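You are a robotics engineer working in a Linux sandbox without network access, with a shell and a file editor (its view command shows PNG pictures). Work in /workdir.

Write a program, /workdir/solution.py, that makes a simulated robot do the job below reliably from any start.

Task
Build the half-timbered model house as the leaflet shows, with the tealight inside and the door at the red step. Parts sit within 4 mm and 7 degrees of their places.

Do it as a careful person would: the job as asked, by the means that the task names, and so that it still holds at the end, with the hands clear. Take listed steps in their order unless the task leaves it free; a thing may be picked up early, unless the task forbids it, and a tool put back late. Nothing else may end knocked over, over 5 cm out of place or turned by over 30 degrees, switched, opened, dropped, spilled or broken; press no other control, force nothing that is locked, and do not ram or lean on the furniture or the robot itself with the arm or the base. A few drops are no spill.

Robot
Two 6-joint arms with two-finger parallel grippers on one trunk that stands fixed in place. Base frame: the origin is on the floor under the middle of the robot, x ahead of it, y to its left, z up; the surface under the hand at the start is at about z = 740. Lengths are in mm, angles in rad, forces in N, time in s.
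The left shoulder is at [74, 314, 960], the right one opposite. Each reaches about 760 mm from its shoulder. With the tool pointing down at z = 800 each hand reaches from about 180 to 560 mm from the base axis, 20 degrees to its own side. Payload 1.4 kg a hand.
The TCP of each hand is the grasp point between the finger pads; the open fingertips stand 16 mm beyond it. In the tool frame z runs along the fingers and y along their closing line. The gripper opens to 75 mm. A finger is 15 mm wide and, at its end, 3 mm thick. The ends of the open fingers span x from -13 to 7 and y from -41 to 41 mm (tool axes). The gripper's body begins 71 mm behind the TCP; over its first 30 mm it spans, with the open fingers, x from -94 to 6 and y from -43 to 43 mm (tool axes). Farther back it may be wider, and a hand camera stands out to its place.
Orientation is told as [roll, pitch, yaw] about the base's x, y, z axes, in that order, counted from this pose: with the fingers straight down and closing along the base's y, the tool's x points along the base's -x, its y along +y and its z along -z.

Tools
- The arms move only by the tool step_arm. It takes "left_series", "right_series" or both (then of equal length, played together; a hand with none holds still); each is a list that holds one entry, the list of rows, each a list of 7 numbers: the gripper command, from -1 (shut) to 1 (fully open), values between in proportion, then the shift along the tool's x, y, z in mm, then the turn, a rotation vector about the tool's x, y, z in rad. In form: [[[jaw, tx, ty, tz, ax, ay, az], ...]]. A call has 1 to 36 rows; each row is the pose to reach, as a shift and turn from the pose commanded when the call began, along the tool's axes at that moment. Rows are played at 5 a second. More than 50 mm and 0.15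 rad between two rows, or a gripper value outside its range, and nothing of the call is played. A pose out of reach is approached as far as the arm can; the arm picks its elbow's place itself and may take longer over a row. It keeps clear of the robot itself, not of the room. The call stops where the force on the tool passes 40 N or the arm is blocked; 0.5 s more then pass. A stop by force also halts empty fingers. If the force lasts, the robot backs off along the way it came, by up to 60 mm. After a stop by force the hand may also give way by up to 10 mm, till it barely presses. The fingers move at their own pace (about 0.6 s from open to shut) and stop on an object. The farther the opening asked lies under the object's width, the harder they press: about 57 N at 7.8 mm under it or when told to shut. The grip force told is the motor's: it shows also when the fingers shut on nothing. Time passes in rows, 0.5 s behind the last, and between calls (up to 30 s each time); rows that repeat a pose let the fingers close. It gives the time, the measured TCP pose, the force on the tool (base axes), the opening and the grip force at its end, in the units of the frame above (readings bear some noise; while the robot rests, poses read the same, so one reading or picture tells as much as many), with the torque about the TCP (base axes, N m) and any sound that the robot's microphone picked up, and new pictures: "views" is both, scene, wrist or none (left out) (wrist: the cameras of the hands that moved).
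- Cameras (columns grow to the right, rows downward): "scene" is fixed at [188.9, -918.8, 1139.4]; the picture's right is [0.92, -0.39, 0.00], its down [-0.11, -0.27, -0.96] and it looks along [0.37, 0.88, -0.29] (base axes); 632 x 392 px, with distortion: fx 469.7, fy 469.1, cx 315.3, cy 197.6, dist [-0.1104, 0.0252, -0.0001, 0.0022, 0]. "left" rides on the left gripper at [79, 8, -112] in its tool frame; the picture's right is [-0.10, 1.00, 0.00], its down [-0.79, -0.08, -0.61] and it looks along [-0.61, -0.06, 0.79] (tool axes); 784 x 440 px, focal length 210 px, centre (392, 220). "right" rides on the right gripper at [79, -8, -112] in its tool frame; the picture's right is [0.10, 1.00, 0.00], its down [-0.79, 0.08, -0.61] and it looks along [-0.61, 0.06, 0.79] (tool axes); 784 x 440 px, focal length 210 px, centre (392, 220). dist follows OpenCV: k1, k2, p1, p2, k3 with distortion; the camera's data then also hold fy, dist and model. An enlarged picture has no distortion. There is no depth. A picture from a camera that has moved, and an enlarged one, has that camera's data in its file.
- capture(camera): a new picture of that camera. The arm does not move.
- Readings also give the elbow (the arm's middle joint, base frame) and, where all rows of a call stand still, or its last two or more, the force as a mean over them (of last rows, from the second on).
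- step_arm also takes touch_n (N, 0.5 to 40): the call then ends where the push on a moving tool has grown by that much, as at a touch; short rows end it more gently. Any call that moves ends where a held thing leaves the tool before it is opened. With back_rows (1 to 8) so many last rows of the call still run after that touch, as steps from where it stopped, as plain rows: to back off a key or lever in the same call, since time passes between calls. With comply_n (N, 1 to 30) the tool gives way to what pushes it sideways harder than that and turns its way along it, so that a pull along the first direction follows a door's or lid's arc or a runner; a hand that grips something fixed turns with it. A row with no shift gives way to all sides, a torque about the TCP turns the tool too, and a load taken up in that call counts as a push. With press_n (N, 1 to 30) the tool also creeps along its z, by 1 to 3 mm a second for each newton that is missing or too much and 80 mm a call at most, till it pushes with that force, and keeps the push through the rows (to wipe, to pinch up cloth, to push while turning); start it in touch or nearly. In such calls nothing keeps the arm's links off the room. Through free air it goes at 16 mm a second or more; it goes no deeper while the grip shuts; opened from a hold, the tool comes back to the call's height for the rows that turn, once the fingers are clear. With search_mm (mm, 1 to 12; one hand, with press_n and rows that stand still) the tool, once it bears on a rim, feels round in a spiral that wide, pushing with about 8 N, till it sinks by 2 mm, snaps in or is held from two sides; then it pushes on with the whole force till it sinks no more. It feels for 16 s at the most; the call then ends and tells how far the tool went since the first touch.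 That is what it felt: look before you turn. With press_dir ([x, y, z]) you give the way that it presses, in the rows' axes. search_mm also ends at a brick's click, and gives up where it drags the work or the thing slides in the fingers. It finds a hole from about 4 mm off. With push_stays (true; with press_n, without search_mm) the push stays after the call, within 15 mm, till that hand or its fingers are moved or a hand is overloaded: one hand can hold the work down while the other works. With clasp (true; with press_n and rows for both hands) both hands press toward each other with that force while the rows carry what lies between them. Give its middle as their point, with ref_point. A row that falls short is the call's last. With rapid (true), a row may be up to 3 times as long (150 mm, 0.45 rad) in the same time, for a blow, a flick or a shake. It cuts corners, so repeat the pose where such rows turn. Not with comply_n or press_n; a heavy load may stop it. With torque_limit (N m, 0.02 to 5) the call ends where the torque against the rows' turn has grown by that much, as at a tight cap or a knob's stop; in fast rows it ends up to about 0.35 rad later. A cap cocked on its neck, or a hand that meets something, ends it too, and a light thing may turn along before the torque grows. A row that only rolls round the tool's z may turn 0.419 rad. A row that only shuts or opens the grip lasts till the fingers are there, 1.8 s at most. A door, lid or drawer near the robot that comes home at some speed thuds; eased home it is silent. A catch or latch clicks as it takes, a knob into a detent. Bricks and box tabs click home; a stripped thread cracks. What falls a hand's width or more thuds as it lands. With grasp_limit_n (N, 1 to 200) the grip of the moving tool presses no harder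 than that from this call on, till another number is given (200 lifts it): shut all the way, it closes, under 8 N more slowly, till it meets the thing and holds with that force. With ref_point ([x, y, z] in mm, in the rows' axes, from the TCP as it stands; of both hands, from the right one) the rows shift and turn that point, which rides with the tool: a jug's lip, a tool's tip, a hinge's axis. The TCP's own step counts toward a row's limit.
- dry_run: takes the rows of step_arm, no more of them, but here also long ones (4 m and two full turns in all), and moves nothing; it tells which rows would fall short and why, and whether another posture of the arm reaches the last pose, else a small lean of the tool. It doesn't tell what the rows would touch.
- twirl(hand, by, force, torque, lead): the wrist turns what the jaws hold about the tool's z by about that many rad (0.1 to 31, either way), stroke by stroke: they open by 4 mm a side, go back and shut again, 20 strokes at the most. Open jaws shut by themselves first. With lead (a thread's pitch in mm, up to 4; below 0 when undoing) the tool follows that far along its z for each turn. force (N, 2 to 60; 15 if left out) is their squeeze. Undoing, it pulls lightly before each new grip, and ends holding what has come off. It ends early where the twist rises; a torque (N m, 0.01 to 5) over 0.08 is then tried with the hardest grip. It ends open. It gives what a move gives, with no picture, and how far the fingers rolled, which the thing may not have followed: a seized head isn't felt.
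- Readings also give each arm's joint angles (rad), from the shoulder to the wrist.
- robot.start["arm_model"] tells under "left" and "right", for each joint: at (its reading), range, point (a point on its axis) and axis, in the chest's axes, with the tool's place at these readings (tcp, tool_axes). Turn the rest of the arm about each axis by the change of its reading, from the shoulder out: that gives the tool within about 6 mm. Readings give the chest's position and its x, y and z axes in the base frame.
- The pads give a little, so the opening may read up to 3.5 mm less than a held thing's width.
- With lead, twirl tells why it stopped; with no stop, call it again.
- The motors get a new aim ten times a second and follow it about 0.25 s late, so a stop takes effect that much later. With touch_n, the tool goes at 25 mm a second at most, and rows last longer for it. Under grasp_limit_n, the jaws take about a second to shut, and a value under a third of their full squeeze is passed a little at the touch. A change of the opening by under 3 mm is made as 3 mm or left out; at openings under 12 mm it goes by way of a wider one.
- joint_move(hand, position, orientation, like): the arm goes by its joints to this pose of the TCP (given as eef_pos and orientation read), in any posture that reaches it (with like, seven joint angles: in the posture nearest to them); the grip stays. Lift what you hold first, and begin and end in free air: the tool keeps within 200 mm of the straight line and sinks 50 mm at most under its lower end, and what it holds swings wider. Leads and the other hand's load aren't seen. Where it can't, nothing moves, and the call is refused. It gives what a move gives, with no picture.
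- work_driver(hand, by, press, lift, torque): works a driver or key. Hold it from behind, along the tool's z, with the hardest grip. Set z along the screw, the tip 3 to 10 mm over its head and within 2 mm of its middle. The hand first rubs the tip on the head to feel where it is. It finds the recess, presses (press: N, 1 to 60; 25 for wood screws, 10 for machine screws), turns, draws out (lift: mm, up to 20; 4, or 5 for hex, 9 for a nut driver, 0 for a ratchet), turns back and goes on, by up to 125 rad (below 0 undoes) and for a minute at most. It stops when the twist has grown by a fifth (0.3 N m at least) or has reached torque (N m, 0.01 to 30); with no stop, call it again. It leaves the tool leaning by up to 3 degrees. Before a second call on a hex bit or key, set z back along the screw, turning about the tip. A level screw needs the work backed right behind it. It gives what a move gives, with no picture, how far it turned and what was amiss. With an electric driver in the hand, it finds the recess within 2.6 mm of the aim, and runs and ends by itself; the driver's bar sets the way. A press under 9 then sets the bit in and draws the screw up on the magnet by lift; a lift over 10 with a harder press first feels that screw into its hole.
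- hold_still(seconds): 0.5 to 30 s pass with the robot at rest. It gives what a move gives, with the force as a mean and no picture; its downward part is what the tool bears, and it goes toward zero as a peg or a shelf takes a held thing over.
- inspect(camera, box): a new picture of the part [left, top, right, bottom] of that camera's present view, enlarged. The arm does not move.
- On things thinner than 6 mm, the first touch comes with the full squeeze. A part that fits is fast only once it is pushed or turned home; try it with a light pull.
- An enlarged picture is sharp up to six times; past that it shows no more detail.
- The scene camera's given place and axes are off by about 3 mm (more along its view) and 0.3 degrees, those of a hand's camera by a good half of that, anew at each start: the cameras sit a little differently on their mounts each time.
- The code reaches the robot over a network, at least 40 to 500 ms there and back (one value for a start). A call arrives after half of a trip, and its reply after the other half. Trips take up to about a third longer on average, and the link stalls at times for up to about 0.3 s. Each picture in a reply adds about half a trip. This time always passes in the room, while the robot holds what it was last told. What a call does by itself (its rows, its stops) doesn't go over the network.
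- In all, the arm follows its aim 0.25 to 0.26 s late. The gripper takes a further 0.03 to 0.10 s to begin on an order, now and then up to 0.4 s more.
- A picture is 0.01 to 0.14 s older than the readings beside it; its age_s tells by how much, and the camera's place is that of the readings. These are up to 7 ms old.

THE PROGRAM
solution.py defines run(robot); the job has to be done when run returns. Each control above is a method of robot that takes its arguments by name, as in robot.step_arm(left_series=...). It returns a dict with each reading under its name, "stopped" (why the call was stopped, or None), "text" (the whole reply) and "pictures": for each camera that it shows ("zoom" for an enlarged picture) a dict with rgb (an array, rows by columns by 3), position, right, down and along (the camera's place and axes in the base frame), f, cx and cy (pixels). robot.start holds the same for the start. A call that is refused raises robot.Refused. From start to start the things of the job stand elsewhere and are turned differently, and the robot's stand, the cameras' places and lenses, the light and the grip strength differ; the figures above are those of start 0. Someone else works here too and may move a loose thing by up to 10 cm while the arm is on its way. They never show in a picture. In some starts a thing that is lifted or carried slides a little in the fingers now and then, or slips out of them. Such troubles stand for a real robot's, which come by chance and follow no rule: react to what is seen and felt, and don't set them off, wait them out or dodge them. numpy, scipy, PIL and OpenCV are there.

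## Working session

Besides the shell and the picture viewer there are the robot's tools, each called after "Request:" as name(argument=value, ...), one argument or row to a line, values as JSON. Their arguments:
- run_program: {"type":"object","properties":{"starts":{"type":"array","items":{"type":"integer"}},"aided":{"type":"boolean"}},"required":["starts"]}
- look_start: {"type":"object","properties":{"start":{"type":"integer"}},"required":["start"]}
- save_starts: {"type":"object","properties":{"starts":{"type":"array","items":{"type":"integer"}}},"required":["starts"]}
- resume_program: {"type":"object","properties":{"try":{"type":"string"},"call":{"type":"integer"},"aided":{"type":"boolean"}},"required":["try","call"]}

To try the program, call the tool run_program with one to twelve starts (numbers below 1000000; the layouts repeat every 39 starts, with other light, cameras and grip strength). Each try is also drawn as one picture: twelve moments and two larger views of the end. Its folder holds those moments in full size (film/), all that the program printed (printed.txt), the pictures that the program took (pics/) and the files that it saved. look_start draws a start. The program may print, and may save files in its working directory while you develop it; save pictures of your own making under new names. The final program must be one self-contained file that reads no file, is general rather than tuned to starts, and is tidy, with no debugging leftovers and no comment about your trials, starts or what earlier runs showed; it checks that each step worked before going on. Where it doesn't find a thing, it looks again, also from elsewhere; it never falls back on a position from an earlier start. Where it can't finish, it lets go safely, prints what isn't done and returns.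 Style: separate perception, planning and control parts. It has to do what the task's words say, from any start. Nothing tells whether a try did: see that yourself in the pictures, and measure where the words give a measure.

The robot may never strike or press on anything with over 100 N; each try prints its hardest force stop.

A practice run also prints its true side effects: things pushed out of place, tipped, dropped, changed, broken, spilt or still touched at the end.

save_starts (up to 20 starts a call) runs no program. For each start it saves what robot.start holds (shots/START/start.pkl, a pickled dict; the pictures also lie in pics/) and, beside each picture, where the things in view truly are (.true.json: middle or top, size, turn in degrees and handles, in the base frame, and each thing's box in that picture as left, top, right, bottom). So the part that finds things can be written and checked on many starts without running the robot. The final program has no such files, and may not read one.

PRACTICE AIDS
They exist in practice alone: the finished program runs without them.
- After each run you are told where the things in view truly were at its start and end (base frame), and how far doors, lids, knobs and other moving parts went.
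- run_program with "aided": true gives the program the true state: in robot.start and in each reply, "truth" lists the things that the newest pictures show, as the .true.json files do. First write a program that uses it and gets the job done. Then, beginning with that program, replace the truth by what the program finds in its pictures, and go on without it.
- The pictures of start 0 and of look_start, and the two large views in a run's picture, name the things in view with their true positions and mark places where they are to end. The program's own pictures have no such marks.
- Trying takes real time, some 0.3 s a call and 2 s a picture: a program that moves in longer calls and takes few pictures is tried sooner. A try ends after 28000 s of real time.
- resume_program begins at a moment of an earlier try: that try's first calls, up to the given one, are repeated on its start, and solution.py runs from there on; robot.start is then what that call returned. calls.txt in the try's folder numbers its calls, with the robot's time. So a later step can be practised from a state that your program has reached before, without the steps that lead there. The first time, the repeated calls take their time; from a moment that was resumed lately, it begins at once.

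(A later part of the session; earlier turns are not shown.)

View /workdir/v/m.png

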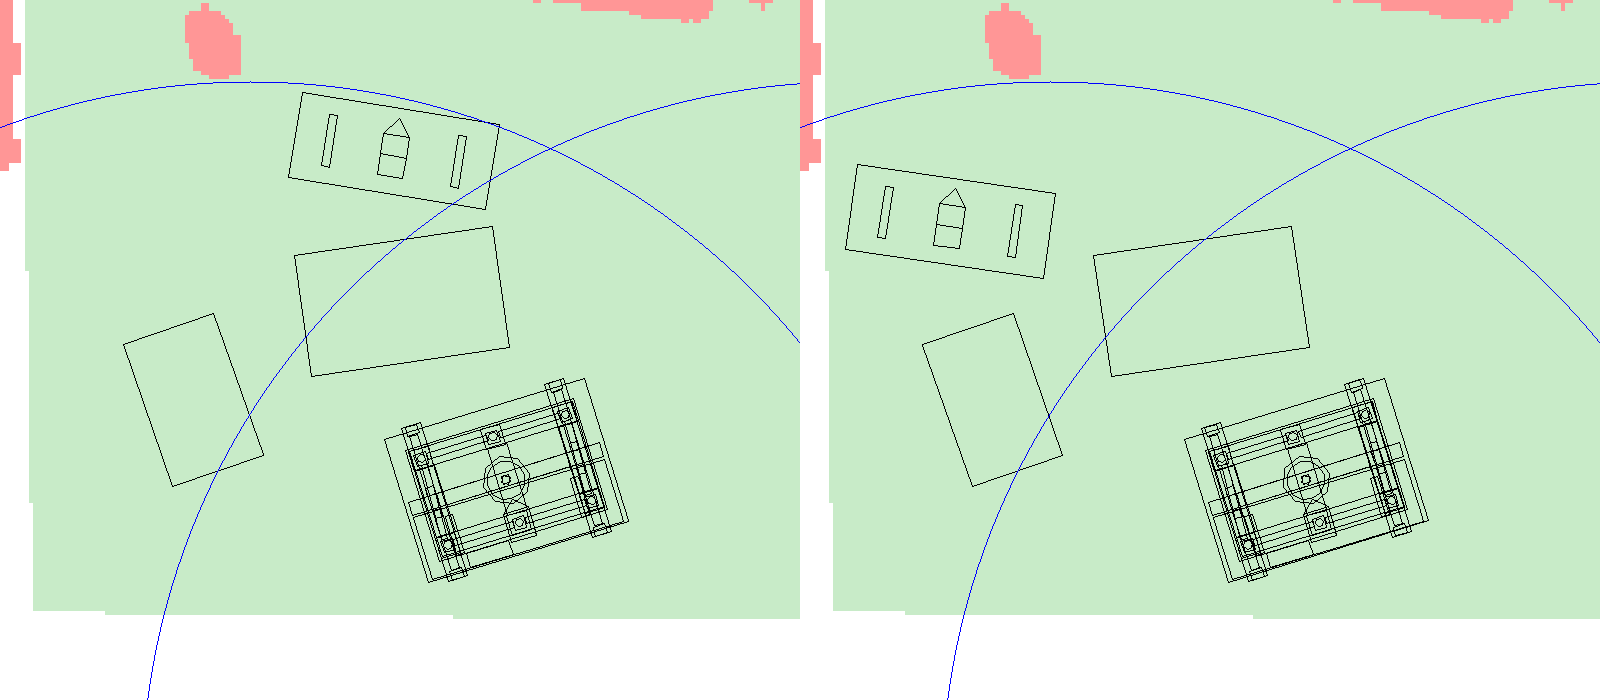

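```bash
cd /workdir && ls && wc -l src/*.py
```

```text
__pycache__
build.sh
cache
dev
mock
mont.py
pics
runs
shots
solution.py
src
start0
v
    17 src/00_head.py
   268 src/10_geometry.py
   250 src/20_parts.py
    99 src/25_arm.py
   207 src/30_vision.py
   151 src/35_search.py
   220 src/40_world.py
   184 src/45_sight.py
    70 src/47_ground.py
   164 src/50_room.py
   405 src/55_plan.py
   275 src/56_shove.py
   124 src/57_site.py
   164 src/60_control.py
    71 src/65_crew.py
   198 src/68_lookout.py
   221 src/70_skills.py
   118 src/80_job.py
  3206 total
```

```bash
cd /workdir && cat src/55_plan.py
```

```text
# ======================================================================
# Planning: which hand takes a part how, and the ways to and from it
# ======================================================================

LEANS = np.r_[-70:-40:5, -40:40:10, 40:71:5] * DEG
SIDE_LEANS = np.r_[-90, -80, 80, 90] * DEG  # for parts that can come to lie on a side
SLACK_TURNS = np.array([-45, -30, -15, 15, 30, 45]) * DEG  # the closing fingers turn a loose part
SLACK_TILTS = np.array([-9, -6, -3, 3, 6, 9]) * DEG  # a racked part gives way in its slot
REGRASP_COST = 2.5
ENTRY_GAP = 3.0
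HAND_CORNERS = np.vstack([PALM.corners, CAMERA_MOUNT.corners])


class Goal:
    """A pose for a part on a support (None: the table), which guides it over the given depth."""

    def __init__(self, support, place, depth, final=False):
        self.support, self.place, self.depth, self.final = support, place, depth, final

    @property
    def pose(self):
        return self.place if self.support is None else self.support.pose @ self.place

    @property
    def way_out(self):
        return self.pose[:3, 2] if self.depth else UP

    def variants(self, kind):
        return [Goal(self.support, self.place @ turn, self.depth, self.final) for turn in kind.turns]


class Grips:
    """Ways to hold a kind of part: the tool's poses in the part's frame, with widths and costs."""

    def __init__(self, kind):
        rows = [(point, angle - np.pi / 2 + flip, lean, width, cost)
                for point, angle, width, cost in kind.holds for flip in (0, np.pi)
                for lean in np.r_[LEANS, SIDE_LEANS if kind.falls and width > 10 else []]]
        self.pads, rolls, leans, self.widths, self.costs = (np.array(column, float) for column in zip(*rows))
        turns = rot_z(rolls) @ rot_y(leans) @ FINGERS_DOWN
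        self.tools = pose(self.pads - PAD * turns[:, :, 2], turns)
        self.makeshift = self.costs >= MAKESHIFT
        self.usual = (np.round(leans / DEG) % 10 == 0) & (self.costs < 0.39)
        self.plain = self.usual & (np.round(leans / DEG) % 20 == 0) & (np.round(rolls / DEG) % 45 == 0)
        self.costs += 0.7 * np.minimum(np.abs(leans) / (45 * DEG), 1.6) ** 2


grips_for = functools.cache(Grips)


def guided_depth(thing):
    """How far a thing has to be drawn out of where it is."""
    if thing.support is None:
        return 0.0
    return thing.kind.depth if thing.support.kind is PLINTH else RACK_DEPTH


def posture_costs(hand, tools, margin=0.0):
    """The cost of reaching each tool pose; infinite where the arm can't."""
    q = joints_for(tools, hand.side)
    costs = np.full(q.shape[:-1], np.inf)
    near = joint_room(q) > -0.12
    q = q[near]
    room = joint_room(q - hand.error_at(q)) - margin
    costs[near] = np.where(room > 0, 1.5 * np.maximum(1 - room / 0.4, 0) ** 2 + 0.4 * (q[:, 4] - np.pi / 2) ** 2, np.inf)
    return costs


def free_height(depth):
    """About how far a part that is guided over this depth has to rise to be carried off."""
    return depth + (45 if depth > 50 else 18)


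def station_costs(room, tools, ways, depth):
    """Rough costs of working at these tool poses, with a part that is guided along the ways."""
    costs = posture_costs(room.hand, shifted(tools, ways * free_height(depth)))
    near = np.isfinite(costs)
    corners = apply(tools[near], HAND_CORNERS)
    clear = (corners[..., 2] - look_up(room.heights, corners)).min(-1) > 0
    clear &= room.link_headroom(chain(joints_for(tools[near], room.hand.side), room.hand.side)[0]) > -8
    costs[near] = np.where(clear, (costs[near] + posture_costs(room.hand, tools[near])) / 2, np.inf)
    return costs


def costs_at_rests(room, kind, rests, wanted):
    """Rough costs of working at each rest with each of the wanted grips."""
    places = np.reshape([rest.pose for rest in rests], (-1, 1, 4, 4))
    return station_costs(room, places @ grips_for(kind).tools[wanted], UP, 0)


def least_at_rests(rooms, kind, rests, grip_costs):
    """The least rough cost at each rest, given what each grip costs with each hand."""
    return np.hstack([costs_at_rests(room, kind, rests, np.isfinite(costs)) + costs[np.isfinite(costs)]
                      for room, costs in zip(rooms, grip_costs)]).min(1, initial=np.inf)


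def tightness(distance, least):
    return np.inf if distance < least else 1.5 * max(0.0, 1 - distance / NEAR) ** 2


class Leg:
    """Corners of a way from a station into free air, as shifts of the tool, and the hand's opening on it."""

    def __init__(self, cost=np.inf, corners=(), opening=FULL_OPENING):
        self.cost, self.corners, self.opening = cost, corners, opening


def empty_leg(room, part, tool, openings, stick=()):
    """The best way for the hand, bare or with a stick, to a part that stands in the room, or away from it."""
    across = tool[:3, 1]
    upward = UP if stick else unit(UP - across * across[2])
    directions = [-tool[:3, 2]] + ([upward] if upward @ tool[:3, 2] > -0.97 else [])
    best, crowded = Leg(), room.including(part)
    for (opening, cost), direction in itertools.product(openings, directions):
        bodies = hand_bodies(opening)
        ends, rest = bodies[:2] + list(stick), bodies[2:]
        way = cost < best.cost and crowded.way_to_free_air(tool, np.zeros(3), direction, cover_of(ends + rest), 30)
        if not way:
            continue
        tools = shifted(tool, way[0][1::2])
        cost += np.linalg.norm(way[0][-1]) / 400
        cost += tightness(min(room.floor_clearance(rest, tools), clearance(rest, tools, crowded.bodies)), 3.5)
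        if cost < best.cost and min(room.floor_clearance(ends, tools), clearance(ends, tools, [part])) > 0.4:
            cost += tightness(clearance(ends, tools, room.bodies), 2.0)
            if cost < best.cost:
                best = Leg(cost, [way[0][-1]], opening)
    return best


def laden_leg(room, kind, grip, width, tool, depth):
    """The best way for a hand with a part in it between free air and the part's seat."""
    held = [(kind.hull, inverse(grip))]
    movers = hand_bodies(width)
    out = (tool @ inverse(grip))[:3, 2] if depth else UP
    home = unit((arm_base(room.hand.side) - tool[:3, 3]) * [1, 1, 0])
    guided = out * (depth + ENTRY_GAP)
    for cost, direction in ((0.0, out), (0.2, unit(UP + 0.5 * home)), (0.4, unit(UP + 1.5 * home))):
        way = room.way_to_free_air(tool, guided, direction, cover_of(movers + held), 10)
        if not way:
            continue
        offsets, entry = way
        tools = shifted(tool, offsets)
        if cost and clearance(held, tools[entry + 1::2], room.bodies) < 1.2:
            continue
        cost += tightness(min(room.floor_clearance(movers[2:], tools[:1]), clearance(movers[2:], tools[::2], room.bodies)), 3.5)
        cost += tightness(clearance(movers[:2], tools[::2], room.bodies), 2.0)
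        if np.isfinite(cost):
            return Leg(cost, [guided, offsets[-1]], width)
    return Leg()


class Taking:
    """A hand takes a part: the grip that it ends with, and the tool's pose on the part as it lies."""

    def __init__(self, room, kind, place, depth, grip, station, width, cost):
        self.hand, self.grip, self.station, self.width = room.hand, grip, station, width
        tool = place @ station
        slack = gap(grip, station)[1]
        gaps = (FULL_OPENING,) if slack > 12 * DEG else (24, 14)
        self.approach = empty_leg(room, Body(kind.hull, place), tool,
                                  [(min(width + extra, FULL_OPENING), 0.6 * k) for k, extra in enumerate(gaps)])
        self.lift = laden_leg(room, kind, grip, width, tool, depth) if np.isfinite(self.approach.cost) else Leg()
        self.cost = cost + self.approach.cost + self.lift.cost


class Setting:
    """A hand sets a part down at a goal."""

    def __init__(self, room, kind, goal, grip, width, cost=0.0):
        self.hand, self.goal, self.grip = room.hand, goal, grip
        tool = goal.pose @ grip
        self.entry = laden_leg(room, kind, grip, width, tool, goal.depth)
        openings = [(min(width + extra, FULL_OPENING), 0.4 * k) for k, extra in enumerate((18, 11))]
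        self.retreat = empty_leg(room, Body(kind.hull, goal.pose), tool, openings) if np.isfinite(self.entry.cost) else Leg()
        self.cost = cost + self.entry.cost + self.retreat.cost


class Takings:
    """All ways for one hand to take a part that lies at a given pose, checked only when asked for."""

    def __init__(self, room, kind, place, depth, slack=True):
        self.room, self.kind, self.place, self.depth = room, kind, place, depth
        self.grips = grips = grips_for(kind)
        tweaks = [(np.eye(3), 0.0)]
        if slack and depth == 0:
            tweaks += [(rot_exp(place[2, :3] * angle), 1.5 + abs(angle / (15 * DEG)) ** 1.3)
                       for angle in SLACK_TURNS if abs(angle) * len(kind.turns) < 3]
        elif slack and depth == RACK_DEPTH:
            along = np.cross(grips.tools[:, :3, 1], UP)
            tweaks += [(Rotation.from_rotvec(along * angle).as_matrix(), 0.3 + (angle / (4.5 * DEG)) ** 2) for angle in SLACK_TILTS]
        self.stations = np.array([turned_about(grips.tools, grips.pads, turn) for turn, _ in tweaks])
        self.rough = station_costs(room, place @ self.stations, place[:3, 2] if depth else UP, depth)
        self.rough += grips.costs + np.array([cost for _, cost in tweaks])[:, None]
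        self.costs = self.rough.min(0)
        self.checked = {}

    def check(self, number):
        """The best real taking with this grip; its cost replaces the rough one."""
        if number not in self.checked:
            grips = self.grips
            tries = [Taking(self.room, self.kind, self.place, self.depth, grips.tools[number], self.stations[k, number],
                            grips.widths[number], self.rough[k, number])
                     for k in np.argsort(self.rough[:, number])[:2] if np.isfinite(self.rough[k, number])]
            self.checked[number] = min(tries, key=lambda each: each.cost)
            self.costs[number] = self.checked[number].cost
        return self.checked[number]

    def least_cost(self, most=6):
        for _ in range(most):
            if np.isinf(self.costs.min()) or self.costs.argmin() in self.checked:
                break
            self.check(self.costs.argmin())
        return min((each.cost for each in self.checked.values()), default=np.inf)

    def narrowed(self):
        """Drops all grips but some that pass the check, and gives the costs."""
        for number in np.argsort(self.costs)[:40 if self.place[2, 2] > 0.99 else 400]:
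            if np.isfinite(self.costs[number]) and sum(np.isfinite(each.cost) for each in self.checked.values()) < 12:
                self.check(number)
        self.costs[[number not in self.checked for number in range(len(self.costs))]] = np.inf
        return self.costs


class Settings:
    """All ways for one hand to set a part down at a goal, checked only when asked for."""

    def __init__(self, room, kind, goal, wanted=slice(None)):
        self.room, self.kind, self.goals, self.grips = room, kind, goal.variants(kind), grips_for(kind)
        tools = np.array([each.pose for each in self.goals])[:, None] @ self.grips.tools[wanted]
        self.costs = np.full((len(self.goals), len(self.grips.tools)), np.inf)
        self.costs[:, wanted] = station_costs(room, tools, goal.way_out, goal.depth)
        self.costs[:, self.grips.makeshift & goal.final] = np.inf
        self.checked = {}

    def check(self, turn, number):
        if (turn, number) not in self.checked:
            self.checked[turn, number] = Setting(self.room, self.kind, self.goals[turn], self.grips.tools[number],
                                                 self.grips.widths[number], self.costs[turn, number])
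            self.costs[turn, number] = self.checked[turn, number].cost
        return self.checked[turn, number]

    def narrowed(self):
        """Drops all grips but some that pass the check, and gives the least cost of each."""
        totals = self.costs + self.grips.costs
        for turn, number in zip(*np.unravel_index(np.argsort(totals, None)[:40], totals.shape)):
            if np.isfinite(totals[turn, number]) and sum(np.isfinite(each.cost) for each in self.checked.values()) < 12:
                self.check(turn, number)
        self.costs = np.full_like(self.costs, np.inf)
        for key, setting in self.checked.items():
            self.costs[key] = setting.cost
        return self.costs.min(0)


class Transfer:
    def __init__(self, taking=None, setting=None):
        self.taking, self.setting, self.thing = taking, setting, None
        self.cost = np.inf if taking is None else taking.cost + setting.cost


def rough_cost(pairs):
    return min((takings.costs + settings.costs).min() for takings, settings in pairs)


def best_transfer(pairs, most=60, limit=np.inf):
    """The cheapest transfer among pairs of takings and settings of the same hand."""
    best = Transfer()
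    for _ in range(most):
        totals = [takings.costs + settings.costs for takings, settings in pairs]
        pick = int(np.argmin([total.min() for total in totals]))
        if totals[pick].min() >= min(best.cost - 0.5, limit):
            break
        (takings, settings), (turn, number) = pairs[pick], np.unravel_index(totals[pick].argmin(), totals[pick].shape)
        if np.isfinite(takings.check(number).cost):
            best = min(best, Transfer(takings.check(number), settings.check(turn, number)), key=lambda each: each.cost)
    return best


class Planner:
    def __init__(self, world):
        self.world, self.ground, self.rng = world, None, np.random.default_rng(0)
        self.waiting = {}  # for each hand, the joint angles at which it waits while the other works

    def standing(self, without=()):
        """The robot's stand and the things, but for some; those in a hand or lost don't count."""
        return [Body(STAND, np.eye(4))] + [Body(thing.kind.hull, thing.pose) for thing in self.world.things
                                           if thing not in without and thing.support not in self.world.hands and thing.known]

    def loose_parts(self):
        return [thing for thing in self.world.things if thing.support is None and thing.known and thing.kind.holds]

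    def free_table(self, bodies, overhang):
        """How far each cell of the map lies from these bodies, from foreign things and from the table's edge."""
        return np.minimum(distance_within(Room(None, self.ground.heights, bodies).heights <= TABLE_Z),
                          self.ground.inland + overhang)

    def room(self, hand, without=(), other_joints=()):
        """The room for one hand, without some things; the other arm waits, or stands in each of the given postures."""
        other, = (each for each in self.world.hands if each is not hand)
        bodies = self.standing(without) + [Body(PILLAR, pose(arm_base(other.side)))]
        movers = [(HAND_BERTH, np.eye(4))] + [(thing.kind.hull, thing.place) for thing in self.world.riders(other)]
        for joints in other_joints or [self.waiting[other]]:
            points, _, tool = chain(joints, other.side)
            bodies += [Body(shape, tool @ inner) for shape, inner in movers]
            bodies += [Body(LINK_BERTH, pose(centre)) for centre in link_balls(points)]
        return Room(hand, self.ground.heights, bodies)

    def takings(self, thing):
        return [Takings(self.room(hand, [thing]), thing.kind, thing.pose, guided_depth(thing)) for hand in self.world.hands]

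    @staticmethod
    def pairs(all_takings, goal):
        return [(takings, Settings(takings.room, takings.kind, goal, np.isfinite(takings.costs))) for takings in all_takings]

    def next_transfer(self, things, goals):
        """Which of the like things to move next, toward which of the goals, and how; None if there is no way."""
        takings = [self.takings(thing) for thing in things]
        pairs = [[self.pairs(each, goal) for goal in goals] for each in takings]
        rough = np.minimum([[rough_cost(each) for each in row] for row in pairs], 20)
        matched = sorted(zip(*linear_sum_assignment(rough ** 2)), key=lambda match: rough[match])
        best = Transfer()
        for i, j in matched:
            transfer = best_transfer(pairs[i][j], limit=best.cost)
            if transfer.cost < best.cost:
                best, transfer.thing = transfer, things[i]
            if best.cost < 2 * REGRASP_COST:
                return best
        for i, j in matched:
            cost, transfer = self.regrasp(things[i], takings[i], goals[j], best.cost)
            if cost < best.cost:
                transfer.thing = things[i]
                return transfer
        return best if best.thing else None

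    def rests_for(self, thing, bodies):
        """Goals at which a part can be left for a new grip: in a rack, upright on the table, or lying as it has fallen."""
        kind, loose = thing.kind, thing.support is None
        racks = [(rack, place) for rack in self.world.things for racked, place in RACKED.get(rack.kind, ())
                 if np.allclose(racked.hull.high[:2], kind.hull.high[:2]) and kind.depth == racked.depth]
        turns = np.arange(0, 4, 1 if kind.stand else 2) * np.pi / 2
        rests = [Goal(rack, place @ pose(rotation=rot_z(turn)), RACK_DEPTH) for rack, place in racks for turn in turns
                 if all(gap(rider.place, place)[0] > 15 for rider in self.world.riders(rack) if rider is not thing)]
        if not racks or loose and not kind.stand:
            rests += self.table_rests(kind, bodies)
        if loose and thing.pose[2, 2] < 0.9 and kind.falls:
            sides = [fall @ turn[:3, :3] for fall in kind.falls for turn in kind.turns]
            rests += self.table_rests(kind, bodies, max(sides, key=lambda side: side[2] @ thing.pose[2, :3]))
        return rests

    def table_rests(self, kind, bodies, turn=np.eye(3)):
        places = pose(self.rng.uniform((200, -620, 0), (700, 620, 0), (12000, 3)), rot_z(self.rng.uniform(-np.pi, np.pi, 12000)))
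        places = places @ kind.lying(turn, TABLE_Z)
        roomy = look_up(self.free_table(bodies, 10), apply(places, kind.hull.cover)).min(1) > 22
        return [Goal(None, place, 0.0) for place in places[roomy][:2500]]

    def shortlist(self, costs, count):
        """The numbers of some low costs: the lowest first, and then more and more widely picked ones."""
        luck = self.rng.gumbel(size=len(costs))
        picks = np.concatenate([np.argsort(costs - weight * luck)[:count // 3] for weight in (0, 0.3, 1)])
        return [number for number in dict.fromkeys(picks) if np.isfinite(costs[number])]

    def regrasp(self, thing, takings, goal, limit=np.inf):
        """The cost of reaching a goal by way of one rest, or else of two, and the transfer to the first."""
        kind, rests = thing.kind, self.rests_for(thing, self.standing([thing]))
        grips, rooms = grips_for(kind), [each.room for each in takings]
        finals = [Settings(room, kind, goal) for room in rooms]
        there = least_at_rests(rooms, kind, rests, [each.narrowed() for each in takings])
        onward = least_at_rests(rooms, kind, rests, [each.narrowed() + grips.costs for each in finals]) + REGRASP_COST
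        best = limit, Transfer()
        for k in self.shortlist(there + onward, 18):
            if there[k] + onward[k] < best[0] - 1.5:
                first = best_transfer(self.pairs(takings, rests[k]), 12)
                second = [(Takings(each.room, kind, rests[k].pose, rests[k].depth, False), each) for each in finals]
                cost = first.cost + REGRASP_COST + (best_transfer(second, 20).cost if first.cost < best[0] else 0)
                best = min(best, (cost, first), key=lambda each: each[0])
        if np.isinf(best[0]) and np.isfinite(there).any() and np.isfinite(onward).any():
            plain = np.hstack([costs_at_rests(room, kind, rests, grips.plain) + grips.costs[grips.plain] / 2 for room in rooms])
            onward = (plain + (plain + onward[:, None]).min(0)).min(1) + REGRASP_COST
            for k in self.shortlist(there + onward, 18):
                first = best_transfer(self.pairs(takings, rests[k]), 12)
                if np.isfinite(first.cost):
                    return first.cost + onward[k], first
        return best

    def clearing(self, thing, kept_free):
        """A transfer that takes a part off some room that is needed, to where it is easy to take again."""
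        kind, takings = thing.kind, self.takings(thing)
        grips, rests = grips_for(kind), self.rests_for(thing, self.standing([thing]) + kept_free)
        later = [each.room.including(kept_free[-1]) for each in takings]
        there = least_at_rests([each.room for each in takings], kind, rests, [each.narrowed() for each in takings])
        again = least_at_rests(later, kind, rests, [np.where(grips.plain, grips.costs, np.inf)] * 2)
        best = Transfer()
        for k in self.shortlist(there + np.minimum(again, 8), 12):
            transfer = best_transfer(self.pairs(takings, rests[k]), 12)
            if transfer.cost < best.cost:
                transfer.cost += min(Takings(room, kind, transfer.setting.goal.pose, 0.0, False).least_cost() for room in later)
                best = min(best, transfer, key=lambda each: each.cost)
        best.thing = thing
        return best if np.isfinite(best.cost) else None

    def setting_for(self, hand, thing, goals):
        """The best way to set down a held thing as it now sits in the fingers."""
        room, grip = self.room(hand), inverse(thing.place)
        costs = np.array([station_costs(room, (goal.pose @ grip)[None], goal.way_out, goal.depth)[0] for goal in goals])
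        tries = [Setting(room, thing.kind, goals[k], grip, hand.opening, costs[k]) for k in self.shortlist(costs, 24)]
        return min((each for each in tries if np.isfinite(each.cost)), key=lambda each: each.cost, default=None)
```

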